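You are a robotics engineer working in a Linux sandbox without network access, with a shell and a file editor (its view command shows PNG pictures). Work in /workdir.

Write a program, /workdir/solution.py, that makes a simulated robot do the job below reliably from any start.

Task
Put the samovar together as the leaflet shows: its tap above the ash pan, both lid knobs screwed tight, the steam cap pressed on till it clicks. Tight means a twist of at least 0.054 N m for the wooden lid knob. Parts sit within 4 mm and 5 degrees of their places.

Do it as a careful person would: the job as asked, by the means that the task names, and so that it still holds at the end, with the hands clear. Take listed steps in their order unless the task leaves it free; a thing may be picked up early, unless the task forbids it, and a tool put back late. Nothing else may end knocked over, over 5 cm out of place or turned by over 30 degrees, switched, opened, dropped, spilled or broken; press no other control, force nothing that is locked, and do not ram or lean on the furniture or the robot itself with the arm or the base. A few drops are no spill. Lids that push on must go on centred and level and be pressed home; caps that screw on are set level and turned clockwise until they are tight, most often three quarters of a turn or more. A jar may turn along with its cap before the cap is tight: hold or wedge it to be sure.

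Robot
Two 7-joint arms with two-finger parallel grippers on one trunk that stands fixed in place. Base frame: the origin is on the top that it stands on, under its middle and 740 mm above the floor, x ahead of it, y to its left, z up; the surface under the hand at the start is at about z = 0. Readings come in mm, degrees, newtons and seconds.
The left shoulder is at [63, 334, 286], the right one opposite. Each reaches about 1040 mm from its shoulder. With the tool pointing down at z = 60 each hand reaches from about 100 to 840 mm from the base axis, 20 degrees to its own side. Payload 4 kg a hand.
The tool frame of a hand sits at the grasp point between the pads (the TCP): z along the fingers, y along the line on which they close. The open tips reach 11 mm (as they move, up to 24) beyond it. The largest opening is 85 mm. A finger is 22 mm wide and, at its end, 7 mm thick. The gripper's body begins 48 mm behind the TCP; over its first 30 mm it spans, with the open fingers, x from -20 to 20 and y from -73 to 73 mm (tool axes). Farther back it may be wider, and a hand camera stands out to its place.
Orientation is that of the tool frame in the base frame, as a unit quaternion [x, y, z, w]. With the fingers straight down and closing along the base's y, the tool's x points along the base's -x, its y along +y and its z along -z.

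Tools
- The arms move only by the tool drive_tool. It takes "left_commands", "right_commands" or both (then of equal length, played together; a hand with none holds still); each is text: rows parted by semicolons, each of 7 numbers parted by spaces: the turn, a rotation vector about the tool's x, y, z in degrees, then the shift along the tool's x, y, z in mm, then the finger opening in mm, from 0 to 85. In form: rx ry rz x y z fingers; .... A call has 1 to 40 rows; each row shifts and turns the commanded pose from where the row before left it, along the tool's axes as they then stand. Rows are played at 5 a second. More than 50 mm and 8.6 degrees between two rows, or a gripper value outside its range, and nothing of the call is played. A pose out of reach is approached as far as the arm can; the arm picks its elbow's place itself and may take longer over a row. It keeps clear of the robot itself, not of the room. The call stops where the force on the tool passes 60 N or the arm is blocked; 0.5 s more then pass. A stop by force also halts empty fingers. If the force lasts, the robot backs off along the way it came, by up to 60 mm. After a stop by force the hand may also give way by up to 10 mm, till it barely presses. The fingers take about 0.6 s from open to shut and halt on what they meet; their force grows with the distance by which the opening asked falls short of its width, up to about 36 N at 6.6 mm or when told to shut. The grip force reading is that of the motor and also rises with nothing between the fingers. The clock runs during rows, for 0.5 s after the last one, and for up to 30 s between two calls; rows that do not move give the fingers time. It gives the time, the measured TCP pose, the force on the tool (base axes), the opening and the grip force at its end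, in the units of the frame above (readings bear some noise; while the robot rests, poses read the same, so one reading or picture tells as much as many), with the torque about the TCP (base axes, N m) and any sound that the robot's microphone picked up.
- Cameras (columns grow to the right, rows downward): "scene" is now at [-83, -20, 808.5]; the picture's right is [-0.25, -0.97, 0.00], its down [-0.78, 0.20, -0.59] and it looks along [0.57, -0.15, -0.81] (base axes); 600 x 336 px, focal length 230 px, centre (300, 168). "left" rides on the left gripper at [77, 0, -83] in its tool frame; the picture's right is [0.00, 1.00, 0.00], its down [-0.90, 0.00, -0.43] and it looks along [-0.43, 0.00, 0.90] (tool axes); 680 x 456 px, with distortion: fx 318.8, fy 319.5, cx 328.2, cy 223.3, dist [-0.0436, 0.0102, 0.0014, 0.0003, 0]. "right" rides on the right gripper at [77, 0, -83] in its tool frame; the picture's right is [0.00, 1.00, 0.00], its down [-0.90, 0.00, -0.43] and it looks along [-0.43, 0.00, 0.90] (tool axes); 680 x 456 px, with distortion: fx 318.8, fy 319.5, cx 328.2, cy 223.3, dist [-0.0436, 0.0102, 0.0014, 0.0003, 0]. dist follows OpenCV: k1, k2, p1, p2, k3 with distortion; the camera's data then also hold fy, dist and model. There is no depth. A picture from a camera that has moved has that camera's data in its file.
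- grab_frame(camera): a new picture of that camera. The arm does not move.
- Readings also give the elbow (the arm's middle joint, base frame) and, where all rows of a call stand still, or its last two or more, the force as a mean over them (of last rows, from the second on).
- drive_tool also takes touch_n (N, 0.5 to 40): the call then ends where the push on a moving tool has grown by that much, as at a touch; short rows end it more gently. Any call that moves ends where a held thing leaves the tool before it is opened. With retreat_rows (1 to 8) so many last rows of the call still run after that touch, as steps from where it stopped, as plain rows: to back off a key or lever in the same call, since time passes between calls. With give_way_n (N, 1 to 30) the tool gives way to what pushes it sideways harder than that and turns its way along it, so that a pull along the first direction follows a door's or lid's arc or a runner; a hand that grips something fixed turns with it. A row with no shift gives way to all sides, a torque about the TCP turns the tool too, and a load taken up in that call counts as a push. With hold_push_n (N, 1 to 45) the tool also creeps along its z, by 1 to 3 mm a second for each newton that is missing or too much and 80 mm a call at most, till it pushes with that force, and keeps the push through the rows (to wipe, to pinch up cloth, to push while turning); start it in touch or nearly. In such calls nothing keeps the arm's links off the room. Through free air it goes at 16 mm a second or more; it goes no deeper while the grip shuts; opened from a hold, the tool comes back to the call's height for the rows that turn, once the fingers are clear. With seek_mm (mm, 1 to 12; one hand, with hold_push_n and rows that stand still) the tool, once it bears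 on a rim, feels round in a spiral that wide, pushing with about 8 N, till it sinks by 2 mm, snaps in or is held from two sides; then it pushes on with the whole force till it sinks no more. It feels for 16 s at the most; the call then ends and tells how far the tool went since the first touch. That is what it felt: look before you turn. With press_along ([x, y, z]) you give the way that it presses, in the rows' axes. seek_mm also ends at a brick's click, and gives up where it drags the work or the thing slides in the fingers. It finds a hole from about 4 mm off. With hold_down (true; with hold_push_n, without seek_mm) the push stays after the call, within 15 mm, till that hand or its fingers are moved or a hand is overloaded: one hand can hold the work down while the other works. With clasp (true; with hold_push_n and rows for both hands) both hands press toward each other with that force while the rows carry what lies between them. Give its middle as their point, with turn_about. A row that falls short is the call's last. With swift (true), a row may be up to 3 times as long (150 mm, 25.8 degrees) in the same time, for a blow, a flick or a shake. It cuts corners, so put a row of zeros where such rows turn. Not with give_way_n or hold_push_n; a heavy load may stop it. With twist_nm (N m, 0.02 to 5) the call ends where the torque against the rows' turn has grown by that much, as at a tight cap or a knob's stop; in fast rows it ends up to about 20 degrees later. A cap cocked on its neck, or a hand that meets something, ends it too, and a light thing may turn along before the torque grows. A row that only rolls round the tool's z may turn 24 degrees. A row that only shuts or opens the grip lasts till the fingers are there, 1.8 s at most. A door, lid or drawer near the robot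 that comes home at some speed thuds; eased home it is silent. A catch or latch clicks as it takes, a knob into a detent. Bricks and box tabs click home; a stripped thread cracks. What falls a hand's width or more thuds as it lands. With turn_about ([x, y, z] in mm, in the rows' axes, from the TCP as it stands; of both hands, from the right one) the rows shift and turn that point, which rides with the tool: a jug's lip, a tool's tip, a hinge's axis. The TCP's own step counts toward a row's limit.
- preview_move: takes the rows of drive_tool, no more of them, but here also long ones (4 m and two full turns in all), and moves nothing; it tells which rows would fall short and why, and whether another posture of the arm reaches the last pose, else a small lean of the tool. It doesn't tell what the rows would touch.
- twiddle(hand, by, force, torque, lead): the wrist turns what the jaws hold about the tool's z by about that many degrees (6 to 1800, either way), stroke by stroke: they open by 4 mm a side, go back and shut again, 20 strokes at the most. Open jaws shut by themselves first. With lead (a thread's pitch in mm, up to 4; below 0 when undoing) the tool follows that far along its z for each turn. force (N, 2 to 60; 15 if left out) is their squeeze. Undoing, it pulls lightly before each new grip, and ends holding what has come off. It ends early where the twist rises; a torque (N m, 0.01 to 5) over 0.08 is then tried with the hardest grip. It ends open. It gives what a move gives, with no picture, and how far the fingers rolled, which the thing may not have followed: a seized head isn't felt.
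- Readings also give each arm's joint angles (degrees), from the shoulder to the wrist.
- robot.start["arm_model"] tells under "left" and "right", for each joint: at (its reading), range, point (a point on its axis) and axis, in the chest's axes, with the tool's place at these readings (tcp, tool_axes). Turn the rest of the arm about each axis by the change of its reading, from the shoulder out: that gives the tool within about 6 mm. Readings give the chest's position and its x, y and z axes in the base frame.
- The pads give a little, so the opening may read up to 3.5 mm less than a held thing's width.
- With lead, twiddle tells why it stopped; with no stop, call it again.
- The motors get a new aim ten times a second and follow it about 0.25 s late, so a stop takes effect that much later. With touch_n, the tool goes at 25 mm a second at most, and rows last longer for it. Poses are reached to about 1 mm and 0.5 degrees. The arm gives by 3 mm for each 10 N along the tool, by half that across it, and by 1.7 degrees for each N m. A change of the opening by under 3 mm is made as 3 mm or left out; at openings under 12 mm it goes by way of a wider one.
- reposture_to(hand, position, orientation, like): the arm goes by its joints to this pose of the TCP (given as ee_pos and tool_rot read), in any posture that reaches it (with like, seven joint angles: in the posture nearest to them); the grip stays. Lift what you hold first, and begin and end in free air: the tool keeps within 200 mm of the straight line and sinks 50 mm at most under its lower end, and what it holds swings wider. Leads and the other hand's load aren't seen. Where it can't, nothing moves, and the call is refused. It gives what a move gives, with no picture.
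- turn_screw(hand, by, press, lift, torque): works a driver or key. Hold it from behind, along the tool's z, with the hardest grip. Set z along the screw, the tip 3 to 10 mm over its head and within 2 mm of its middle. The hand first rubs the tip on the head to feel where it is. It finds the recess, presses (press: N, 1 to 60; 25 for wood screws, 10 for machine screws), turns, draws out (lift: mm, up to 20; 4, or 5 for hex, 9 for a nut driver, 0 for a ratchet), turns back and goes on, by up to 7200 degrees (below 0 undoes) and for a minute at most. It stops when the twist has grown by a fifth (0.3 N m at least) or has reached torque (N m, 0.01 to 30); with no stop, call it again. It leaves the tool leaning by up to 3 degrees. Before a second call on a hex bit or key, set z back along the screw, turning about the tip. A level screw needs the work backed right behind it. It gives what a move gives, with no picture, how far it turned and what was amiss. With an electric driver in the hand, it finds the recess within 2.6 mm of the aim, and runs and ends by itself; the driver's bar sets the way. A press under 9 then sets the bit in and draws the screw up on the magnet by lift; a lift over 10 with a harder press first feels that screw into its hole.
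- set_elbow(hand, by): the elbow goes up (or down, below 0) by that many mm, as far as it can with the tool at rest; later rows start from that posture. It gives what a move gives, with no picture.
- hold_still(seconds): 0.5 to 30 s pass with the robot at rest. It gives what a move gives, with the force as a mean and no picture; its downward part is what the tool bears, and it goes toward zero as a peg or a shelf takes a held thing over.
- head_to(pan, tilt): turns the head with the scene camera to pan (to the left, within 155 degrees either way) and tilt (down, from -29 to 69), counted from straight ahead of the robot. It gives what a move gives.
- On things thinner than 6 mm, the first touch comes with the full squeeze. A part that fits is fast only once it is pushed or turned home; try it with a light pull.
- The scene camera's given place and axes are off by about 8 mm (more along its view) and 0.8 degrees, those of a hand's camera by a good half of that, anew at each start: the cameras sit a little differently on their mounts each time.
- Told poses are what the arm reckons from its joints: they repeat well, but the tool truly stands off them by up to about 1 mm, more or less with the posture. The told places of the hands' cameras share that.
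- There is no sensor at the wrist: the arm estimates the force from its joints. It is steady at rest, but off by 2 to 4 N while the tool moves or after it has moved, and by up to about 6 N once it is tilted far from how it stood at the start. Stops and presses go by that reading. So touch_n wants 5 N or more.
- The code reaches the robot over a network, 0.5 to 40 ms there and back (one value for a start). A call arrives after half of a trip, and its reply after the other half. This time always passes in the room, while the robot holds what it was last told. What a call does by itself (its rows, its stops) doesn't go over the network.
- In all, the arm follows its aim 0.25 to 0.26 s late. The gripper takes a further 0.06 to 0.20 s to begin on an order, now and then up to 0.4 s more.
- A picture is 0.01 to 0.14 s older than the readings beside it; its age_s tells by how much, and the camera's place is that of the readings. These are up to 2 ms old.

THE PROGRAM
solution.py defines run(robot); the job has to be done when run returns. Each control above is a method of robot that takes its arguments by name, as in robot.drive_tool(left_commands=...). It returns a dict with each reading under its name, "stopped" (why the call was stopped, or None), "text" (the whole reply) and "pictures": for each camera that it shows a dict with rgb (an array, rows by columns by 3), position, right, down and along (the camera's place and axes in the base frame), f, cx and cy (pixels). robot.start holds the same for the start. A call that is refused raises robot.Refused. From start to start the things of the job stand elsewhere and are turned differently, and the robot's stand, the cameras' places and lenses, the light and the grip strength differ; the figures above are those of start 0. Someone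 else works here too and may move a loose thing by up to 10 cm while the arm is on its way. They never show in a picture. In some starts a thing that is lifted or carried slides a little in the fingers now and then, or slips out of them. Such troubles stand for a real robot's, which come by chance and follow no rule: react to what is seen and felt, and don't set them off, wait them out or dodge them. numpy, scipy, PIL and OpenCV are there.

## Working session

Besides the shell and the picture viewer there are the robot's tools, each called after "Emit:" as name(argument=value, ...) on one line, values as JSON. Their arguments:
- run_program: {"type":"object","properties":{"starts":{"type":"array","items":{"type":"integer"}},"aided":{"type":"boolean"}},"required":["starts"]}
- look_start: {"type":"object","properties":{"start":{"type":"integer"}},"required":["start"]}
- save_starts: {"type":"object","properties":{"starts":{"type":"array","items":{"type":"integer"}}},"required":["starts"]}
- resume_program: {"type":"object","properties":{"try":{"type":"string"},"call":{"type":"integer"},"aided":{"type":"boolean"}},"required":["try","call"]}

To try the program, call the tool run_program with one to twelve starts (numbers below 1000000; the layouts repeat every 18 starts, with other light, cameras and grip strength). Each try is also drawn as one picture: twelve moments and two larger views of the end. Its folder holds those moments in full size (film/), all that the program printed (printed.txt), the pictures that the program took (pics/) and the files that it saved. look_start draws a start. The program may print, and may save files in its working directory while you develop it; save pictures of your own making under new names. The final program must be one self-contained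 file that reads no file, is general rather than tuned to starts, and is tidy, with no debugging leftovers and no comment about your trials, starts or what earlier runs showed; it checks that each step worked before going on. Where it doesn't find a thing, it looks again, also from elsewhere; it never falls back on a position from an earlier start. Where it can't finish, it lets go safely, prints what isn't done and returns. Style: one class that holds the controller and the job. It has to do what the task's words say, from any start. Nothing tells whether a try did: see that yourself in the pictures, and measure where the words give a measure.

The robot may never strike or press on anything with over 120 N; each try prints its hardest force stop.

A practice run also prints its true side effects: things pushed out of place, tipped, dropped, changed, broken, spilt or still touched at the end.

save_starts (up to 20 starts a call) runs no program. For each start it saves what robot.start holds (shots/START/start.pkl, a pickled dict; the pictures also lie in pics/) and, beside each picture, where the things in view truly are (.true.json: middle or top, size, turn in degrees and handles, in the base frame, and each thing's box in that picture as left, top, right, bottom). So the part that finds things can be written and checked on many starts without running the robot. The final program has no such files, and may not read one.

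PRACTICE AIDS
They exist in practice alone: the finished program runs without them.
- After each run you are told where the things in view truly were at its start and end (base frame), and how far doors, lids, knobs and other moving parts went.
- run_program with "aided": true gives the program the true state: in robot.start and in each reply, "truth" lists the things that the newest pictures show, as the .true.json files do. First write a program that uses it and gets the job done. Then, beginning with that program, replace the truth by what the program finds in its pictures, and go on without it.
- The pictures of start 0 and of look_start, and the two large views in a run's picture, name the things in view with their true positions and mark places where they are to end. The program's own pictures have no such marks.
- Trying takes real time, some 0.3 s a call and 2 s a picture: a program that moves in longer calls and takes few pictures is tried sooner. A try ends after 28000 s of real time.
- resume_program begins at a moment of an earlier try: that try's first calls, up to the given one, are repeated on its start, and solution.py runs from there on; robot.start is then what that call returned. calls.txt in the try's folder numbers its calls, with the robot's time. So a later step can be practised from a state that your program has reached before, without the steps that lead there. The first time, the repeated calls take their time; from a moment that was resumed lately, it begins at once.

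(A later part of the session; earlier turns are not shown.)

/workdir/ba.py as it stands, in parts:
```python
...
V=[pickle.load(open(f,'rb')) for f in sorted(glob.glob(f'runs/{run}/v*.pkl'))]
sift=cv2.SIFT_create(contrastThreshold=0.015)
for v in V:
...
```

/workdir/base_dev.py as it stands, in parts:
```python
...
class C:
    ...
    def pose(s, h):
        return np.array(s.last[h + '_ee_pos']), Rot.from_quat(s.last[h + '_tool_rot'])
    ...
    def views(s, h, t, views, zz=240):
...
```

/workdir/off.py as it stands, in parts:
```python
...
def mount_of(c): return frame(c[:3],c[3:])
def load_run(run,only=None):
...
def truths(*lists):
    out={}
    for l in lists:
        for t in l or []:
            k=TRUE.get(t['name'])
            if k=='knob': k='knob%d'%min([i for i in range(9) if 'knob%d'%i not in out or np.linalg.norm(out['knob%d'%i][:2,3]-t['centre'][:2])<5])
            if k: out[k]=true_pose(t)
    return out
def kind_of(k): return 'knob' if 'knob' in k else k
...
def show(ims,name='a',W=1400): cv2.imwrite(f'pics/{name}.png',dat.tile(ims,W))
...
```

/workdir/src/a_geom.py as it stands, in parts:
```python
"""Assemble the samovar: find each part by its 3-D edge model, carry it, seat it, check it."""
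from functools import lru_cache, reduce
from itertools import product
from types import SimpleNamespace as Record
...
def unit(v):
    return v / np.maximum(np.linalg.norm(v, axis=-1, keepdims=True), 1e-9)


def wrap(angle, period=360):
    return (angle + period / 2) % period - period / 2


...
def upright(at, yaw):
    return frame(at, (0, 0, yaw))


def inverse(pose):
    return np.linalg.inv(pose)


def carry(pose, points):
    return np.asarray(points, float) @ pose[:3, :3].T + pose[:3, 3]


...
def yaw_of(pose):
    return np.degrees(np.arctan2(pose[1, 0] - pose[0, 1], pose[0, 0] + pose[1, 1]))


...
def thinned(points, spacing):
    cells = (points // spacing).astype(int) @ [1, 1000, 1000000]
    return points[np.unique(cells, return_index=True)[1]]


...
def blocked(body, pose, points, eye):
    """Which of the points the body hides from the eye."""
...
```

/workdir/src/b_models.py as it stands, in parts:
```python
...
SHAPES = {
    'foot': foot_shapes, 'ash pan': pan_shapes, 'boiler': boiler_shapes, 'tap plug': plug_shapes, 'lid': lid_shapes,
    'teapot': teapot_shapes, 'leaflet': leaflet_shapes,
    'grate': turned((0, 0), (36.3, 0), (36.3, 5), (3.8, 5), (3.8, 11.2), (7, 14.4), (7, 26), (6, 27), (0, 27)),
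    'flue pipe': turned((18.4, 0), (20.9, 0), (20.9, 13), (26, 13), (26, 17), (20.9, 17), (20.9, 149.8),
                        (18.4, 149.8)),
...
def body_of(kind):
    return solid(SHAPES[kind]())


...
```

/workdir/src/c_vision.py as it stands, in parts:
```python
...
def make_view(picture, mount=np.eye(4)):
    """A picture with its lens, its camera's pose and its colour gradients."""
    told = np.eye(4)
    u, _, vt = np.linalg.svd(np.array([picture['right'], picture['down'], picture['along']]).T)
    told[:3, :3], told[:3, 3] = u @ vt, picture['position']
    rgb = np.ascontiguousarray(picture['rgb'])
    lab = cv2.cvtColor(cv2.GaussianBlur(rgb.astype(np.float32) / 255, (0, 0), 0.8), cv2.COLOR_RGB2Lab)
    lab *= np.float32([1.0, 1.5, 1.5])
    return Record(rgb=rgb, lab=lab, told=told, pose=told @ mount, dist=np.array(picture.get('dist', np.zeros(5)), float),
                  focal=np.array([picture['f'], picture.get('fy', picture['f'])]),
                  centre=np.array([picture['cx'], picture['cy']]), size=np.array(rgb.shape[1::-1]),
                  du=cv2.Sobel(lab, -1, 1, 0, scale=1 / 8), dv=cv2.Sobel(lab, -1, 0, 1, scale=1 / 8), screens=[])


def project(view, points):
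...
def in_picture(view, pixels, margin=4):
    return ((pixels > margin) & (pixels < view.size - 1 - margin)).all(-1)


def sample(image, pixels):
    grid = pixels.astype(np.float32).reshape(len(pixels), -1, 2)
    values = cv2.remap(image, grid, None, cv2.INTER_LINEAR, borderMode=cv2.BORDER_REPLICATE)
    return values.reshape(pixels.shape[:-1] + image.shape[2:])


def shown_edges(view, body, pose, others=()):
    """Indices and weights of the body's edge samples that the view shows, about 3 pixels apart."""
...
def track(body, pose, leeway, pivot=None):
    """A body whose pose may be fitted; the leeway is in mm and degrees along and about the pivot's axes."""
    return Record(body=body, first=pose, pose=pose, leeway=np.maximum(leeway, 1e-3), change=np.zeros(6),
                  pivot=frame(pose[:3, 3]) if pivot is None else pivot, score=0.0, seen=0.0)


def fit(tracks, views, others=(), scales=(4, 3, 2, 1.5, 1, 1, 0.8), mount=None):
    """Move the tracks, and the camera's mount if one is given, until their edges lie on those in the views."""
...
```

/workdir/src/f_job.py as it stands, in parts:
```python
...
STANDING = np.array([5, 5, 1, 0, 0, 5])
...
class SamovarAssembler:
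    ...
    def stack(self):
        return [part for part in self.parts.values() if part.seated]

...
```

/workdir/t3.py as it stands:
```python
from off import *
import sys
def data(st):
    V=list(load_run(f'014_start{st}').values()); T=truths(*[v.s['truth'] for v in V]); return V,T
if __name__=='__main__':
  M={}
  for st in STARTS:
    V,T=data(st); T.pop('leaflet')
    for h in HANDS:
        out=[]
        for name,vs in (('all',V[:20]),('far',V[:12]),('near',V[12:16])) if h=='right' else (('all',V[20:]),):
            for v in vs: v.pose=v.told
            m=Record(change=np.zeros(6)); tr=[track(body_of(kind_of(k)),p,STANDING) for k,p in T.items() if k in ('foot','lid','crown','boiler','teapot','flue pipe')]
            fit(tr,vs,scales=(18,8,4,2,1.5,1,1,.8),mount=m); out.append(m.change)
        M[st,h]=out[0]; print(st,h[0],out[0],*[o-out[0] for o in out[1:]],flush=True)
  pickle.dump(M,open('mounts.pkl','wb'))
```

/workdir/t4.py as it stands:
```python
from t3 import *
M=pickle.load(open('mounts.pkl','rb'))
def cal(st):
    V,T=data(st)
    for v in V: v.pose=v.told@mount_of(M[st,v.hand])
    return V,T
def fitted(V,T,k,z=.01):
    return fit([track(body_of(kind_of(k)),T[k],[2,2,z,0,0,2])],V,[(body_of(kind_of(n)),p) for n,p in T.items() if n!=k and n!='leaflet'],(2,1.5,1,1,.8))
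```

View /workdir/pics/a.png

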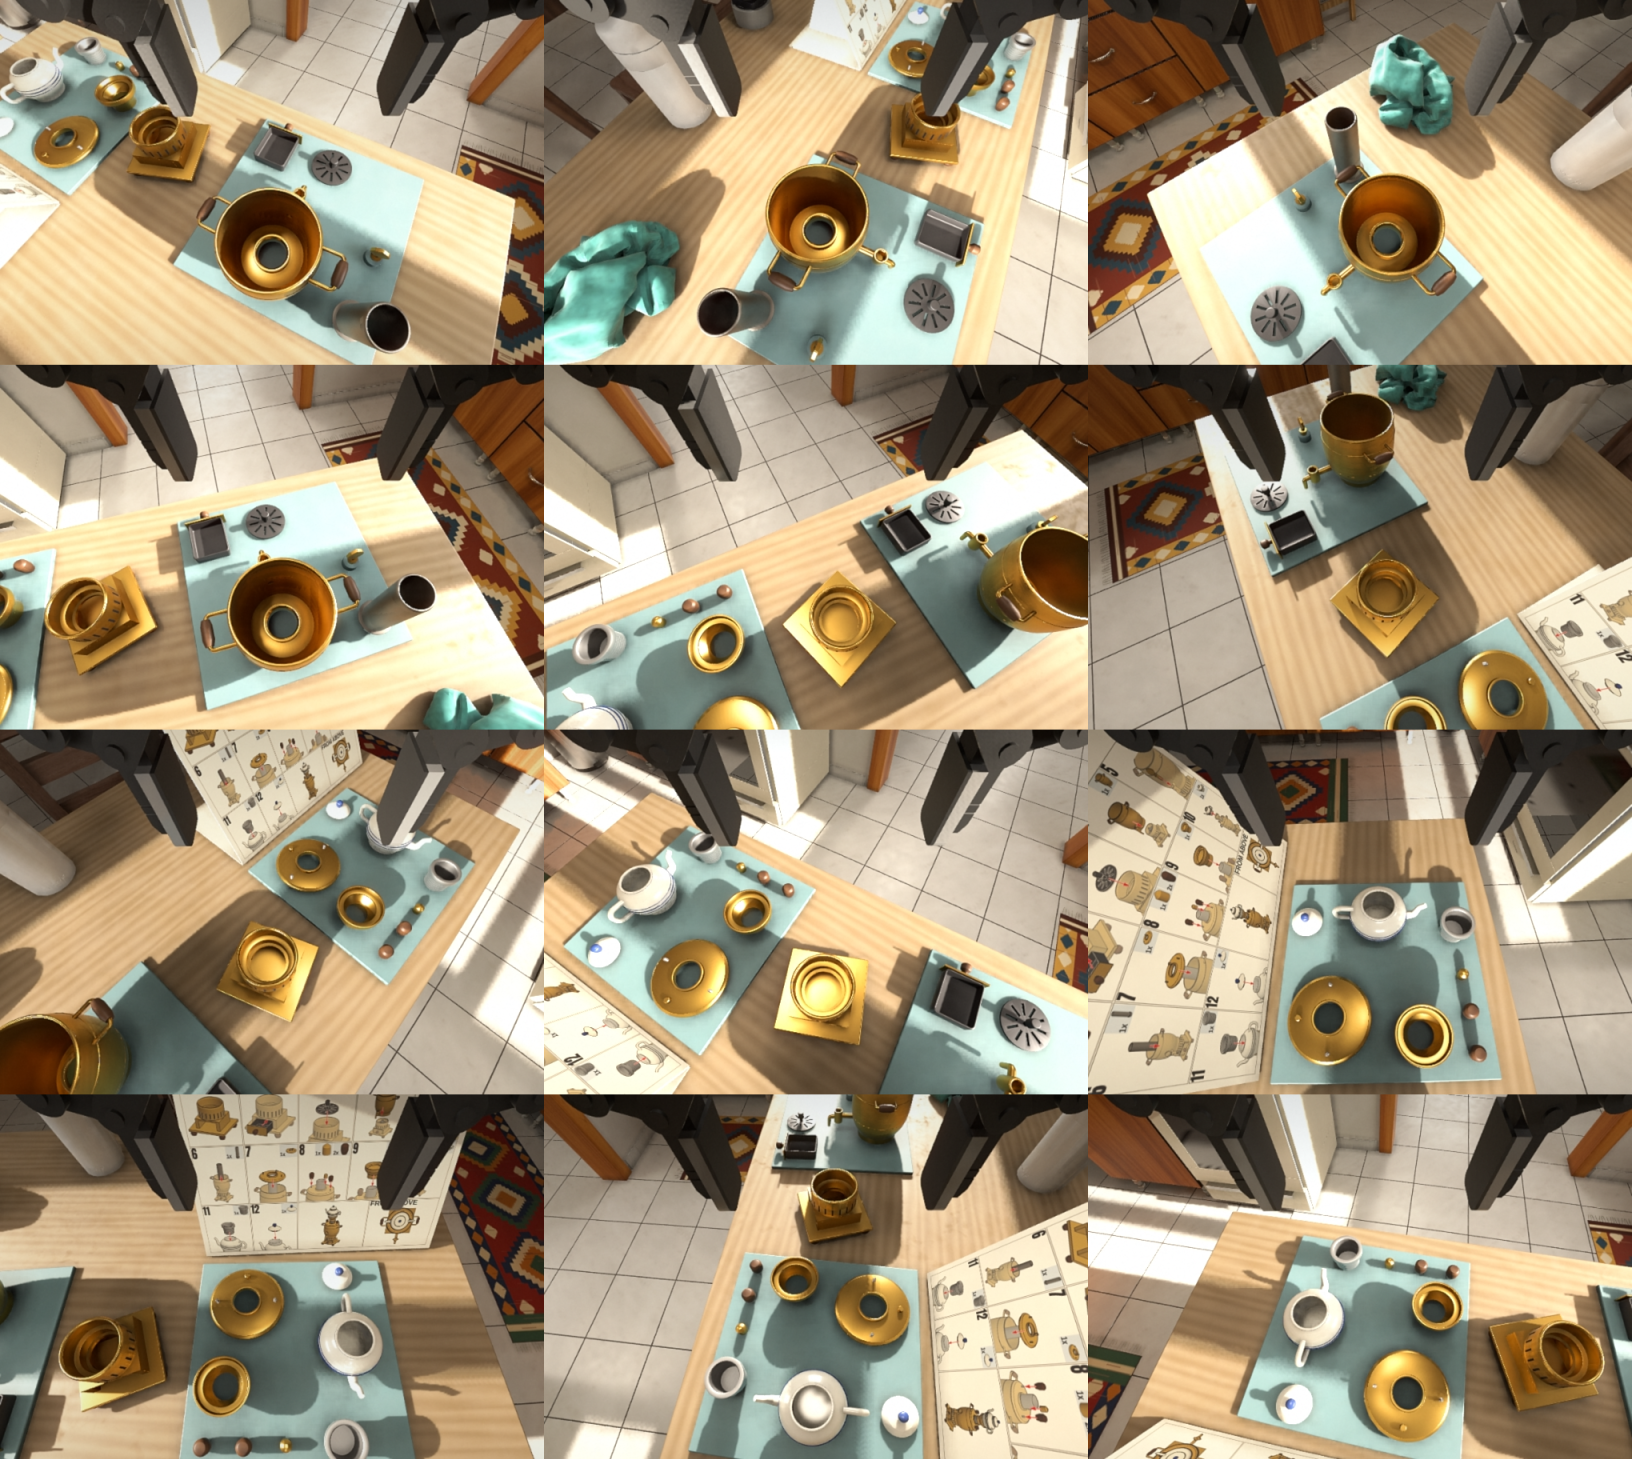

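```bash
cd /workdir && cat > tmp1.py <<'E'
from t4 import *
rows=[]
def strips(V,P):
    out=[]
    for q in range(4):
        W=P@upright((0,0,0),90*q); n=-W[:3,1]; c=carry(W,[0,-42,32]); L=[]
        for v in V:
            s=unit(v.pose[:3,3]-c); 
            g=np.stack(np.meshgrid(np.arange(-46,46,1.),[-42.],np.arange(52,14,-1.),indexing='ij'),-1)[:,0].transpose(1,0,2)
            px=project(v,carry(W,g))
            if s@n>.3 and in_picture(v,px).all() and not blocked(*v.screens[0],carry(W,g[::8,::8].reshape(-1,3)),v.pose[:3,3]).any():
                im=sample(v.rgb,px)[...,::-1].copy(); cv2.putText(im,'%d %d'%(np.degrees(np.arcsin(s@n)),np.linalg.norm(v.pose[:3,3]-c)),(0,8),0,.3,(0,0,255)); L.append((s@n/np.linalg.norm(v.pose[:3,3]-c),im))
        L=[x[1] for x in sorted(L,key=lambda x:-x[0])][:3]; L+=[np.zeros((38,92,3),np.uint8)]*(3-len(L)); out+=L+[np.full((38,6,3),255,np.uint8)]
    return np.hstack(out)
for st in STARTS:
    V,T=cal(st); rows.append(strips(V[:16],T['foot']))
for st in (0,2,5,6,8):
    V=list(load_run(f'011_start{st}').values()); T=truths(*[v.s['truth'] for v in V[:12]])
    V=[v for v in V if v.hand=='right'][:8]
    for v in V: v.pose=v.told@mount_of(M[st,v.hand])
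    rows.append(strips(V,T['foot']))
cv2.imwrite('pics/a.png',cv2.resize(np.vstack(rows),None,fx=1.4,fy=1.4,interpolation=cv2.INTER_CUBIC))
print(cv2.__version__,hasattr(cv2,'SIFT_create'))
E
python tmp1.py
```

```text
4.12.0 True
```

View /workdir/pics/a.png

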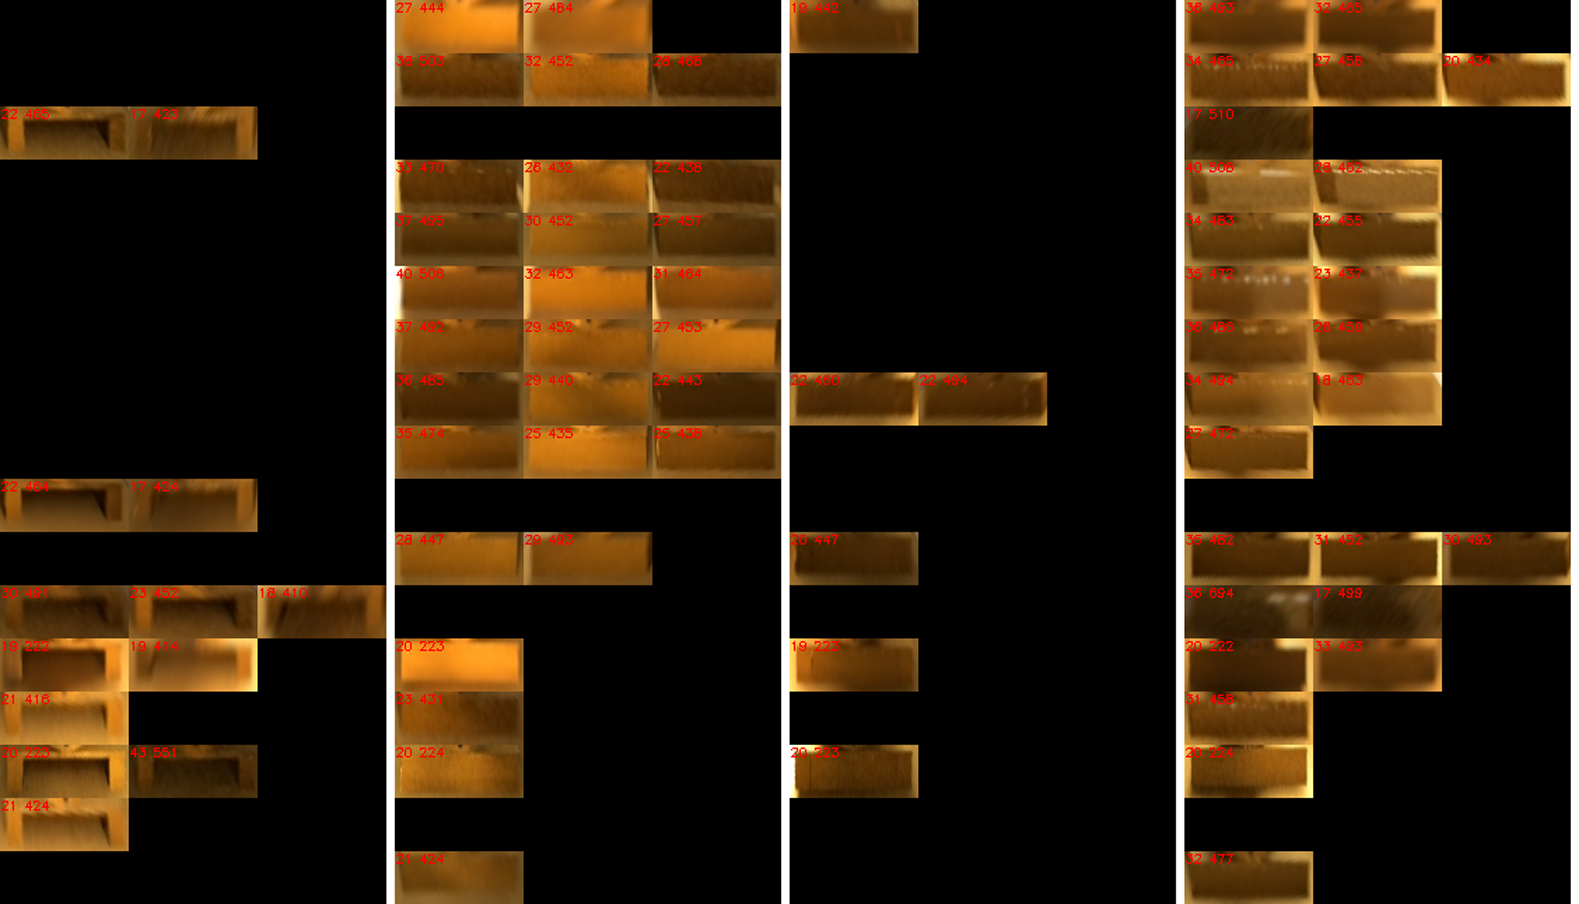

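```bash
cd /workdir && cat > src/c_wsearch.py <<'E'


# ---------------------------------------------------------------- searching the table

TABLE = np.array([[-120.0, -760.0], [880.0, 720.0]])
BOARD = 8.0
YAWS = {'foot': range(0, 90, 5), 'ash pan': range(0, 360, 10), 'boiler': range(0, 360, 8), 'teapot': range(0, 360, 8),
        'tap plug': range(0, 180, 20)}


@lru_cache(maxsize=None)
def outline_of(kind):
    """Samples of the level edges that a part shows from above, as rows of point and tangent."""
    body = body_of(kind)
    above = make_view(dict(rgb=np.zeros((400, 400, 3), np.uint8), right=(1, 0, 0), down=(0, -1, 0), along=(0, 0, -1),
                           position=(0, 0, 900), f=900, cx=200, cy=200))
    index, weight = shown_edges(above, body, np.eye(4))
    rows = body.rows[np.sort(index[weight == 1])]
    rows = rows[np.abs(rows[:, 5]) < 0.5, :6]
    return rows[np.unique(np.linspace(0, len(rows) - 1, 70).astype(int))]


def free_pixels(view):
    """A mask of the pixels that the robot's hand leaves free."""
    mask = np.ones(view.size[::-1], np.float32)
    for body, pose in view.screens:
        points = carry(pose, body.skin[::3])
        for pixel in project(view, points[carry(inverse(view.pose), points)[:, 2] > 25]):
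            cv2.circle(mask, (int(pixel[0]), int(pixel[1])), 13, 0, -1)
    return mask


def level_edges(views, area, height):
    """A level plane in 2 mm cells: how well the views show an edge there in each of 8 directions."""
    count = ((area[1] - area[0]) // 2).astype(int)
    sums = np.zeros((3, *count[::-1]), np.float32)
    for view in views:
        below = view.pose[:2, 3] - area[0]
        low, high = (np.clip((below + side * 330) // 2, 0, count).astype(int) for side in (-1, 1))
        if (high - low).min() < 3:
            continue
        lines = [area[0, i] + 2.0 * np.arange(low[i], high[i]) for i in (0, 1)]
        grid = np.stack(np.meshgrid(*lines, [height]), -1)[:, :, 0].astype(np.float32)
        pixels = project(view, grid)
        nearness = np.maximum(1 - ((grid[..., :2] - area[0] - below) ** 2).sum(-1) / 330 ** 2, 0)
        weight = sample(view.free, pixels) * in_picture(view, pixels) * nearness
        lab = sample(view.lab, pixels)
        dx, dy = cv2.Sobel(lab, -1, 1, 0, scale=1 / 8), cv2.Sobel(lab, -1, 0, 1, scale=1 / 8)
        xx, xy, yy = (np.einsum('ijk,ijk->ij', a, b) for a, b in ((dx, dx), (dx, dy), (dy, dy)))
        sums[:, low[1]:high[1], low[0]:high[0]] += [(yy - xx) * weight / (xx + yy + 30),
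                                                    -2 * xy * weight / (xx + yy + 30), weight]
    even, odd = sums[:2] / (sums[2] + 0.6)
    return [np.maximum(np.cos(a, dtype='f') * even + np.sin(a, dtype='f') * odd, -0.3) for a in np.arange(8) * np.pi / 4]


def outline_map(level, kind, floor):
    """For each cell, how well the kind's outline matches the levels when it stands there, and at which yaw."""
    heights = np.round((outline_of(kind)[:, 2] + floor) / 4) * 4
    depth, width = level(heights[0])[0].shape
    best, best_yaw = np.zeros((2, depth, width), np.float32)
    rim = 64
    for yaw in YAWS.get(kind, [0]):
        rows = carry(upright((0, 0, 0), yaw), outline_of(kind).reshape(-1, 2, 3))
        places = np.round(rows[:, 0, :2] / 2).astype(int) + rim
        ways = np.round(np.arctan2(rows[:, 1, 1], rows[:, 1, 0]) * 8 / np.pi).astype(int) % 8
        match = np.zeros((depth, width), np.float32)
        for (x, y), way, height in zip(places, ways, heights):
            match[rim:-rim, rim:-rim] += level(height)[way][y:y + depth - 2 * rim, x:x + width - 2 * rim]
        best_yaw[match > best] = yaw
        best = np.maximum(best, match)
    return best / len(heights), best_yaw


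def peaks(score, yaw, area, floor, count):
    """Upright poses at the highest peaks of a map."""
    score = score.copy()
    for _ in range(count):
        row, column = np.unravel_index(score.argmax(), score.shape)
        yield upright((*(area[0] + 2 * np.array([column, row])), floor), yaw[row, column]), score[row, column]
        cv2.circle(score, (int(column), int(row)), 9, -1, -1)
E
sed -i "s/screens=\[\])/screens=[], free=None)/" src/c_vision.py
cat > t5.py <<'E'
from t4 import *
for st in [int(a) for a in sys.argv[1:]] or STARTS:
    V,T=cal(st); V=V[:12]+(V[16:] if st%18==5 else []); t0=time.time()
    for v in V: v.free=free_pixels(v)
    area=TABLE+[[-128],[128]]
    level=lru_cache(maxsize=None)(lambda h:level_edges(V,area,h)); out=[]
    for k in SHAPES:
        if k=='leaflet': continue
        fl=0 if k=='foot' else BOARD
        P=list(peaks(*outline_map(level,k,fl),area,fl,30))
        for n,p in T.items():
            if kind_of(n)==k:
                r=[i for i,(q,s) in enumerate(P) if np.linalg.norm((q-p)[:2,3])<6]
                out.append('%s %s'%(k[:3]+k[-1], '%d:%.2f/%.2f'%(r[0],P[r[0]][1],P[r[0]==0][1]) if r else '--'))
    print(st,'%.0fs'%(time.time()-t0),level.cache_info().currsize,' '.join(out),flush=True)
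E
python t5.py
```

```text
0 6s 19 foot 0:0.50/0.26 ashn 0:0.36/0.33 boir 0:0.62/0.22 tapg 1:0.42/0.61 lidd 0:0.69/0.39 teat 0:0.58/0.39 grae 0:0.47/0.45 flue 3:0.30/0.41 step 1:0.57/0.63 knob 0:0.53/0.52 knob 1:0.52/0.53 cron 0:0.78/0.43 strr 1:0.59/0.69 tead 0:0.70/0.43
2 5s 19 foot 0:0.52/0.29 ashn 0:0.40/0.37 boir 0:0.58/0.23 tapg 2:0.41/0.59 lidd 0:0.70/0.41 teat 0:0.58/0.37 grae 0:0.49/0.44 flue 3:0.31/0.40 step 1:0.60/0.61 knob 0:0.60/0.57 knob 1:0.57/0.60 cron 0:0.78/0.43 strr 1:0.64/0.73 tead 0:0.73/0.45
5 8s 19 foot 0:0.51/0.26 ashn 0:0.35/0.32 boir 0:0.50/0.22 tapg 1:0.42/0.61 lidd 0:0.69/0.35 teat 0:0.59/0.36 grae 0:0.48/0.45 flue 7:0.18/0.40 step 0:0.66/0.59 knob 1:0.60/0.60 knob 0:0.60/0.60 cron 0:0.79/0.39 strr 1:0.65/0.72 tead 0:0.74/0.45
6 5s 19 foot 0:0.53/0.27 ashn 0:0.49/0.45 boir 0:0.59/0.21 tapg 2:0.37/0.56 lidd 0:0.67/0.40 teat 0:0.55/0.35 grae 0:0.50/0.45 flue 4:0.28/0.36 step 0:0.59/0.56 knob 0:0.55/0.53 knob 1:0.53/0.55 cron 0:0.77/0.42 strr 1:0.56/0.69 tead 0:0.66/0.44
8 5s 19 foot 0:0.52/0.28 ashn 0:0.36/0.35 boir 0:0.60/0.23 tapg 3:0.38/0.63 lidd 0:0.71/0.41 teat 0:0.55/0.37 grae 0:0.49/0.45 flue 4:0.30/0.42 step 0:0.65/0.62 knob 0:0.61/0.59 knob 1:0.59/0.61 cron 0:0.77/0.45 strr 1:0.65/0.72 tead 0:0.72/0.45
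10 5s 19 foot 0:0.57/0.32 ashn 0:0.48/0.46 boir 0:0.60/0.23 tapg 2:0.38/0.56 lidd 0:0.70/0.40 teat 0:0.56/0.37 grae 0:0.47/0.41 flue 4:0.29/0.39 step 0:0.63/0.57 knob 0:0.61/0.57 knob 1:0.57/0.61 cron 0:0.77/0.44 strr 1:0.57/0.70 tead 0:0.66/0.43
11 5s 19 foot 0:0.50/0.27 ashn 0:0.46/0.46 boir 0:0.60/0.21 tapg 1:0.41/0.59 lidd 0:0.67/0.40 teat 0:0.60/0.38 grae 0:0.54/0.43 flue 3:0.30/0.39 step 1:0.58/0.60 knob 1:0.59/0.62 knob 0:0.62/0.59 cron 0:0.79/0.40 strr 1:0.56/0.70 tead 0:0.72/0.43
16 5s 19 foot 0:0.54/0.29 ashn 0:0.47/0.45 boir 0:0.58/0.20 tapg 3:0.38/0.54 lidd 0:0.67/0.40 teat 0:0.60/0.35 grae 0:0.54/0.39 flue 2:0.32/0.37 step 0:0.67/0.47 knob 1:0.59/0.60 knob 0:0.60/0.59 cron 0:0.77/0.40 strr 2:0.55/0.64 tead 0:0.63/0.43
21 5s 19 foot 0:0.59/0.31 ashn 0:0.46/0.44 boir 0:0.62/0.23 tapg 4:0.38/0.61 lidd 0:0.69/0.40 teat 0:0.58/0.38 grae 0:0.54/0.45 flue 2:0.33/0.39 step 0:0.66/0.63 knob 1:0.60/0.60 knob 0:0.60/0.60 cron 0:0.79/0.42 strr 1:0.67/0.73 tead 0:0.73/0.44
23 8s 19 foot 0:0.51/0.26 ashn 0:0.42/0.39 boir 0:0.50/0.23 tapg 1:0.44/0.61 lidd 0:0.71/0.36 teat 0:0.57/0.36 grae 0:0.49/0.44 flue 5:0.22/0.39 step 0:0.65/0.60 knob 0:0.60/0.58 knob 1:0.58/0.60 cron 0:0.80/0.39 strr 1:0.62/0.75 tead 0:0.73/0.44
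35 5s 19 foot 0:0.48/0.26 ashn 0:0.39/0.35 boir 0:0.58/0.22 tapg 4:0.39/0.59 lidd 0:0.70/0.38 teat 0:0.58/0.38 grae 0:0.49/0.44 flue 2:0.34/0.40 step 0:0.65/0.57 knob 0:0.63/0.60 knob 1:0.60/0.63 cron 0:0.78/0.43 strr 1:0.66/0.75 tead 0:0.72/0.44
41 8s 19 foot 0:0.48/0.26 ashn 1:0.34/0.34 boir 0:0.48/0.21 tapg 1:0.44/0.61 lidd 0:0.67/0.33 teat 0:0.57/0.33 grae 0:0.45/0.40 flue 6:0.17/0.34 step 1:0.55/0.58 knob 0:0.62/0.61 knob 1:0.61/0.62 cron 0:0.77/0.37 strr 1:0.55/0.63 tead 0:0.72/0.42
```

```bash
cd /workdir && cat > t6.py <<'E'
from t4 import *
ORDER=['boiler','lid','crown','foot','teapot','teapot lid','strainer','grate','flue pipe','ash pan','knob','knob','tap plug','steam cap']
def colour(V,b,p,others):
    L=[]
    for v in V:
        pts=carry(p,b.skin[::max(1,len(b.skin)//150)]); px=project(v,pts); pts=pts[in_picture(v,px)]
        for o,q in [*v.screens,*others]:
            if len(pts): pts=pts[~blocked(o,q,pts,v.pose[:3,3])]
        if len(pts)>10:
            px=project(v,pts); px=px+.25*(px.mean(0)-px); L.append(np.median(sample(v.lab,px),0))
    L=np.median(L,0) if L else np.zeros(3); return 'L%d h%d c%d'%(L[0],np.degrees(np.arctan2(L[2],L[1])),np.hypot(*L[1:])/1.5)
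for st in [int(a) for a in sys.argv[1:]] or STARTS:
    V,T=cal(st); V=V[:12]+(V[16:] if st%18==5 else []); t0=time.time()
    for v in V: v.free=free_pixels(v)
    area=TABLE+[[-128],[128]]
    level=lru_cache(maxsize=None)(lambda h:level_edges(V,area,h)); out=[]; known=[]
    for k in ORDER:
        fl=0 if k=='foot' else BOARD; b=body_of(k); C=[]
        tree=cKDTree(np.vstack([carry(p,o.skin)[:,:2] for o,p in known]+[[9e3,9e3]]))
        for q,s in peaks(*outline_map(level,k,fl),area,fl,25):
            if np.mean(tree.query(carry(q,b.rough)[:,:2])[0]<3)>.2: continue
            near=[v for v in V if np.linalg.norm((v.pose-q)[:2,3])<330]
            f=fit([track(b,q,STANDING)],near,known,(2,1.5,1,1)); 
            e=min([(np.linalg.norm((f.pose-p)[:2,3]),wrap(yaw_of(f.pose)-yaw_of(p))) for n,p in T.items() if kind_of(n)==k])
            C.append((f.score,s,f,e,colour(near,b,f.pose,known)))
            if len(C)==3: break
        C.sort(key=lambda c:-c[0]); known.append((b,C[0][2].pose))
        print(st,k,' | '.join('%.2f %.2f e%.0f %s %s'%(c[0],c[1],c[3][0],'%.0f'%c[3][1] if k in YAWS else '',c[4]) for c in C),flush=True)
    print(st,'time',time.time()-t0)
E
(python t6.py 0 2 5 6 8 10 > /tmp/a.txt & python t6.py 11 16 21 23 35 41 > /tmp/b.txt; wait); cat /tmp/a.txt /tmp/b.txt > /tmp/c.txt; grep time /tmp/c.txt | head -3; for k in "flue pipe" "ash pan" "knob" "tap plug" "steam cap" "grate" "strainer"; do grep "^[0-9]* $k" /tmp/c.txt | sed "s/ $k//"| cut -d'|' -f1-2 | awk -v k="$k" 'NR==1{print k} {print}' | (if [ "$k" = knob ]; then awk 'NR%2==1'; else cat; fi); done
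```

```text
0 time 8.142710447311401
2 time 7.682711362838745
5 time 11.728151798248291
flue pipe
0 0.53 0.30 e1  L26 h86 c5 | 0.16 0.16 e142  L46 h178 c17 
2 0.66 0.31 e0  L27 h81 c6 | 0.16 0.15 e143  L44 h-175 c15 
5 0.62 0.18 e1  L20 h91 c5 | 0.22 0.12 e95  L48 h79 c20 
6 0.67 0.28 e1  L41 h80 c6 | 0.26 0.18 e765  L85 h97 c6 
8 0.60 0.30 e1  L22 h89 c3 | 0.15 0.14 e155  L40 h-168 c15 
10 0.64 0.29 e0  L32 h79 c2 | 0.22 0.16 e782  L82 h73 c10 
11 0.56 0.30 e1  L22 h82 c7 | 0.14 0.14 e283  L41 h54 c4 
16 0.67 0.32 e0  L34 h82 c10 | 0.17 0.16 e149  L58 h173 c20 
21 0.69 0.33 e0  L34 h94 c5 | 0.14 0.15 e144  L45 h178 c17 
23 0.67 0.22 e1  L31 h92 c4 | 0.14 0.12 e463  L23 h61 c17 
35 0.65 0.34 e0  L22 h88 c4 | 0.30 0.15 e773  L73 h85 c13 
41 0.47 0.17 e1  L31 h82 c6 | 0.10 0.14 e725  L68 h130 c4 
ash pan
0 0.47 0.36 e3 0 L27 h45 c3 | 0.37 0.33 e23 -180 L30 h41 c2 
2 0.62 0.40 e1 0 L30 h55 c4 | 0.38 0.37 e24 180 L31 h25 c2 
5 0.62 0.35 e0 0 L20 h75 c3 | 0.43 0.32 e21 -180 L19 h75 c3 
6 0.56 0.49 e2 -0 L24 h31 c2 | 0.44 0.45 e22 180 L29 h31 c1 
8 0.61 0.36 e1 -1 L26 h-44 c1 | 0.40 0.35 e22 179 L28 h-52 c1 
10 0.59 0.48 e1 -0 L31 h-1 c3 | 0.44 0.46 e22 -179 L31 h-3 c3 
11 0.58 0.46 e1 0 L28 h49 c4 | 0.43 0.46 e22 -179 L31 h48 c3 
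16 0.69 0.47 e1 -1 L26 h69 c3 | 0.45 0.45 e22 180 L30 h66 c3 
21 0.70 0.46 e0 0 L32 h51 c3 | 0.46 0.44 e22 -179 L33 h39 c2 
23 0.65 0.42 e0 0 L21 h59 c2 | 0.42 0.39 e22 -179 L22 h59 c2 
35 0.68 0.39 e1 0 L24 h45 c2 | 0.41 0.35 e22 180 L30 h44 c1 
41 0.59 0.34 e1 -1 L16 h53 c3 | 0.39 0.34 e22 177 L16 h48 c2 
knob
0 0.75 0.52 e0  L35 h56 c17 | 0.31 0.38 e581  L41 h78 c23 
2 0.83 0.57 e1  L32 h56 c16 | 0.43 0.39 e564  L42 h96 c17 
5 0.78 0.60 e0  L30 h59 c16 | 0.31 0.39 e572  L34 h83 c22 
6 0.83 0.53 e1  L25 h55 c14 | 0.29 0.37 e568  L60 h89 c29 
8 0.85 0.59 e1  L30 h55 c12 | 0.39 0.39 e555  L32 h98 c13 
10 0.77 0.57 e1  L44 h50 c18 | 0.30 0.33 e551  L57 h87 c20 
11 0.84 0.59 e0  L46 h55 c25 | 0.34 0.36 e555  L46 h82 c28 
16 0.80 0.60 e1  L47 h59 c23 | 0.38 0.37 e560  L41 h89 c22 
21 0.82 0.60 e1  L27 h57 c16 | 0.44 0.37 e553  L54 h98 c25 
23 0.72 0.58 e0  L26 h58 c15 | 0.38 0.42 e576  L59 h89 c26 
35 0.84 0.60 e1  L30 h56 c16 | 0.40 0.36 e546  L32 h92 c17 
41 0.79 0.62 e1  L42 h56 c23 | 0.29 0.32 e53  L51 h91 c24 
tap plug
0 0.49 0.42 e1 8 L42 h79 c29 | 0.22 0.38 e685 -29 L62 h90 c22 
2 0.58 0.41 e1 4 L41 h87 c28 | 0.25 0.36 e671 -31 L63 h91 c24 
5 0.54 0.42 e1 -3 L36 h78 c30 | 0.26 0.31 e675 113 L51 h91 c19 
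6 0.53 0.37 e0 5 L55 h87 c32 | 0.27 0.38 e672 -31 L52 h92 c22 
8 0.55 0.38 e1 1 L31 h86 c22 | 0.26 0.38 e661 -36 L59 h93 c19 
10 0.52 0.38 e0 6 L50 h82 c25 | 0.26 0.26 e808 -91 L81 h75 c13 
11 0.46 0.41 e1 8 L46 h79 c33 | 0.31 0.33 e662 -29 L65 h90 c22 
16 0.59 0.38 e0 2 L40 h85 c29 | 0.30 0.34 e667 -52 L71 h100 c21 
21 0.38 0.38 e1 31 L56 h90 c34 | 0.29 0.40 e659 -29 L54 h87 c24 
23 0.52 0.44 e1 9 L48 h81 c36 | 0.24 0.29 e675 -8 L54 h92 c21 
35 0.56 0.39 e1 3 L32 h84 c24 | 0.30 0.40 e654 -32 L59 h92 c24 
41 0.42 0.44 e1 10 L48 h77 c36 | 0.21 0.25 e673 114 L56 h98 c16 
steam cap
0 0.74 0.57 e1  L55 h84 c33 | 0.11 0.20 e105  L29 h118 c5 
2 0.80 0.60 e1  L47 h86 c32 | 0.27 0.21 e354  L77 h73 c14 
5 0.75 0.66 e1  L43 h82 c34 | 0.19 0.23 e321  L58 h153 c8 
6 0.79 0.59 e2  L41 h85 c29 | 0.31 0.24 e380  L72 h83 c13 
8 0.84 0.65 e2  L43 h87 c28 | 0.22 0.21 e332  L37 h77 c21 
10 0.79 0.63 e1  L62 h85 c32 | 0.23 0.21 e366  L72 h61 c9 
11 0.83 0.58 e1  L57 h83 c33 | 0.29 0.26 e443  L81 h145 c7 
16 0.80 0.67 e1  L58 h87 c36 | 0.29 0.23 e389  L81 h87 c16 
21 0.84 0.66 e1  L43 h83 c33 | 0.35 0.21 e626  L57 h173 c7 
23 0.69 0.65 e1  L41 h84 c31 | 0.23 0.23 e907  L19 h50 c21 
35 0.85 0.65 e0  L45 h85 c30 | 0.22 0.22 e384  L74 h82 c13 
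41 0.79 0.55 e1  L55 h85 c32 | 0.26 0.22 e850  L26 h60 c17 
grate
0 0.66 0.47 e1  L33 h49 c4 | 0.20 0.24 e444  L57 h161 c6 
2 0.70 0.49 e1  L32 h52 c3 | 0.21 0.24 e103  L31 h52 c3 
5 0.63 0.48 e1  L25 h85 c3 | 0.22 0.22 e439  L48 h152 c6 
6 0.70 0.50 e0  L42 h41 c2 | 0.22 0.23 e102  L23 h31 c2 
8 0.68 0.49 e1  L32 h-64 c1 | 0.23 0.27 e414  L57 h-142 c8 
10 0.70 0.47 e0  L38 h-8 c3 | 0.21 0.24 e414  L72 h-139 c7 
11 0.65 0.54 e1  L41 h52 c5 | 0.23 0.24 e421  L68 h161 c7 
16 0.67 0.54 e1  L43 h72 c4 | 0.23 0.24 e424  L73 h163 c8 
21 0.71 0.54 e0  L42 h48 c2 | 0.24 0.28 e102  L35 h46 c3 
23 0.62 0.49 e1  L39 h51 c2 | 0.23 0.23 e439  L48 h151 c6 
35 0.72 0.49 e0  L30 h56 c1 | 0.22 0.26 e416  L54 h-176 c7 
41 0.55 0.45 e0  L22 h60 c3 | 0.18 0.19 e127  L18 h56 c2 
strainer
0 0.57 0.59 e0  L65 h67 c9 | 0.14 0.22 e830  L26 h69 c9 
2 0.59 0.64 e1  L71 h75 c8 | 0.19 0.24 e806  L37 h79 c5 
5 0.51 0.65 e1  L44 h72 c7 | 0.30 0.29 e843  L3 h82 c1 
6 0.54 0.56 e2  L54 h65 c6 | 0.36 0.27 e343  L66 h82 c18 
8 0.56 0.65 e2  L69 h-60 c1 | 0.16 0.24 e802  L30 h99 c2 
10 0.61 0.57 e1  L76 h61 c6 | 0.18 0.25 e850  L46 h-167 c17 
11 0.52 0.56 e0  L50 h64 c6 | 0.14 0.22 e789  L32 h87 c6 
16 0.62 0.55 e1  L57 h79 c6 | 0.19 0.23 e797  L73 h123 c4 
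21 0.62 0.67 e1  L68 h69 c7 | 0.16 0.22 e780  L43 h132 c3 
23 0.46 0.62 e2  L45 h78 c6 | 0.31 0.29 e845  L4 h57 c2 
35 0.57 0.66 e2  L63 h79 c3 | 0.35 0.20 e357  L55 h81 c17 
41 0.54 0.55 e0  L57 h67 c5 | 0.30 0.27 e848  L2 h65 c1 
```

```bash
cd /workdir && cat >> src/c_wsearch.py <<'E'


def rough_place(views, kind):
    """Where a large round part stands, from views whose camera may be off by a centimetre."""
    total, slack = 0, cv2.getStructuringElement(cv2.MORPH_ELLIPSE, (11, 11))
    for view in views:
        score, yaw = outline_map(lru_cache(maxsize=None)(partial(level_edges, [view], TABLE)), kind, BOARD)
        total = total + cv2.GaussianBlur(cv2.dilate(score, slack), (0, 0), 2) ** 3
    return next(peaks(total, yaw, TABLE, BOARD, 1))[0]


def raised_points(views):
    """Points of printed or patterned things that stand above the table, from features seen in two views."""
    finder, found = cv2.SIFT_create(1200), []
    for view in views:
        marks, looks = finder.detectAndCompute(view.rgb, view.free.astype(np.uint8))
        if len(marks) > 1:
            lens = np.array([[view.focal[0], 0, view.centre[0]], [0, view.focal[1], view.centre[1]], [0, 0, 1]])
            flat = cv2.undistortPoints(cv2.KeyPoint_convert(marks)[:, None], lens, view.dist)[:, 0]
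            found.append((view.pose[:3, 3], unit(np.c_[flat, np.ones(len(flat))] @ view.pose[:3, :3].T), looks))
    points = [np.zeros((0, 3))]
    for (eye, rays, looks), (other_eye, other_rays, other_looks) in combinations(found, 2):
        pairs = np.array([(a.queryIdx, a.trainIdx) for a, b in cv2.BFMatcher().knnMatch(looks, other_looks, 2)
                          if a.distance < 0.75 * b.distance], int).reshape(-1, 2)
        first, second = rays[pairs[:, 0]], other_rays[pairs[:, 1]]
        normal = np.cross(first, second)
        reach = (np.cross(other_eye - eye, second) * normal).sum(1) / np.maximum((normal ** 2).sum(1), 1e-9)
        sound = (np.abs(unit(normal) @ (other_eye - eye)) < 1.5) & (np.linalg.norm(normal, axis=1) > 0.08)
        points.append((eye + reach[:, None] * first)[sound & (reach > 120)])
    points = np.vstack(points)
    points = thinned(points[(points[:, 2] > 25) & (points[:, 2] < 290)], 6)
    return points[cKDTree(points).query(points, 5)[0][:, 4] < 35]
E
sed -i 's/from functools import lru_cache, reduce/from functools import lru_cache, partial, reduce/; s/from itertools import product/from itertools import combinations, product/' src/a_geom.py
sed -i 's/^TABLE = .*/TABLE = np.array([[-250.0, -890.0], [1010.0, 850.0]])/' src/c_wsearch.py
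cat > t7.py <<'E'
from t4 import *
ims=[]
for st in [int(a) for a in sys.argv[1:]] or STARTS:
    V,T=cal(st); V=V[:12]+(V[16:] if st%18==5 else []); t0=time.time()
    for v in V: v.free=free_pixels(v)
    P=raised_points(V); t1=time.time()-t0
    tree=cKDTree(np.vstack([carry(p,body_of(kind_of(k)).skin) for k,p in T.items() if k!='leaflet'])); P=P[tree.query(P)[0]>15]
    L=carry(inverse(T['leaflet']),P); d=(L[:,1]+96)*.87-L[:,2]*.492; on=(abs(d)<12)&(abs(L[:,0])<220)
    im=np.zeros((280,440,3),np.uint8)
    for p in L[on]: cv2.circle(im,(int(p[0]+220),int(270-p[2])),2,(255,255,255),-1)
    cv2.rectangle(im,(10,5),(430,270),(0,255,0)); ims.append(im)
    R=V[:12]
    for v in R: v.pose=v.told
    t0=time.time(); A={k:rough_place(R,k) for k in ('lid','crown')}
    m=Record(change=np.zeros(6)); tr=[track(body_of(k),p,STANDING*[2,2,1,1,1,1]) for k,p in A.items()]; fit(tr,R,scales=(18,8,4,2,1.5,1,1,.8),mount=m)
    print(st,'%.1fs'%t1,on.sum(),'off',(~on).sum(),np.round(P[~on][::max(1,(~on).sum()//3)]).tolist()[:3],'| %.1fs'%(time.time()-t0),[round(float(np.linalg.norm((A[k]-T[k])[:2,3]))) for k in A],['%.2f'%t.score for t in tr],m.change-M[st,'right'],flush=True)
show(ims,W=1760)
E
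python t7.py
```

```text
0 0.7s 259 off 3 [[660.0, 15.0, 28.0], [305.0, 103.0, 26.0], [234.0, 162.0, 77.0]] | 2.3s [3, 1] ['0.62', '0.67'] [ 0.38  0.41  0.22  0.04 -0.04  0.01]
2 1.0s 317 off 2 [[659.0, -5.0, 26.0], [291.0, 117.0, 43.0]] | 2.3s [1, 1] ['0.67', '0.70'] [ 0.71  0.4  -0.38  0.03 -0.08 -0.03]
5 1.9s 226 off 7 [[446.0, 462.0, 35.0], [469.0, 486.0, 38.0], [491.0, 280.0, 55.0]] | 2.0s [3, 1] ['0.64', '0.69'] [ 0.09 -0.87 -0.24 -0.14  0.02 -0.12]
6 0.9s 359 off 8 [[254.0, -649.0, 32.0], [252.0, -615.0, 32.0], [249.0, -628.0, 37.0]] | 2.0s [1, 0] ['0.69', '0.73'] [-0.4   0.7   0.09  0.1   0.06  0.01]
8 0.8s 363 off 1 [[406.0, 164.0, 47.0]] | 2.2s [1, 2] ['0.66', '0.71'] [ 1.1   0.45 -0.88  0.01 -0.11 -0.07]
10 0.9s 361 off 1 [[294.0, 113.0, 43.0]] | 2.2s [1, 2] ['0.66', '0.69'] [ 0.4   1.21 -0.15  0.13 -0.04 -0.04]
11 0.8s 311 off 1 [[635.0, -2.0, 39.0]] | 2.1s [1, 1] ['0.65', '0.70'] [ 0.78 -0.08 -0.3  -0.03 -0.1  -0.  ]
16 0.9s 312 off 4 [[339.0, 65.0, 26.0], [349.0, 65.0, 42.0], [321.0, 2.0, 50.0]] | 2.2s [1, 1] ['0.64', '0.67'] [ 0.9   1.18 -0.14  0.13 -0.12  0.01]
21 0.8s 266 off 4 [[499.0, -396.0, 31.0], [332.0, 5.0, 34.0], [323.0, 12.0, 34.0]] | 2.2s [1, 1] ['0.68', '0.72'] [ 0.24 -0.28  0.01 -0.05 -0.03  0.01]
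23 1.9s 334 off 13 [[379.0, 386.0, 25.0], [295.0, 326.0, 44.0], [626.0, 333.0, 68.0]] | 2.1s [1, 4] ['0.66', '0.70'] [-0.2  -0.94 -0.03 -0.14  0.05 -0.  ]
35 0.8s 293 off 4 [[644.0, -6.0, 28.0], [324.0, 86.0, 28.0], [319.0, 86.0, 34.0]] | 2.0s [1, 0] ['0.68', '0.72'] [ 0.4  -0.28 -0.   -0.05 -0.05  0.  ]
41 2.2s 409 off 15 [[468.0, 482.0, 36.0], [718.0, 238.0, 60.0], [519.0, 547.0, 70.0]] | 2.0s [7, 2] ['0.62', '0.65'] [ 0.44  0.75 -0.87  0.07 -0.02 -0.06]
```

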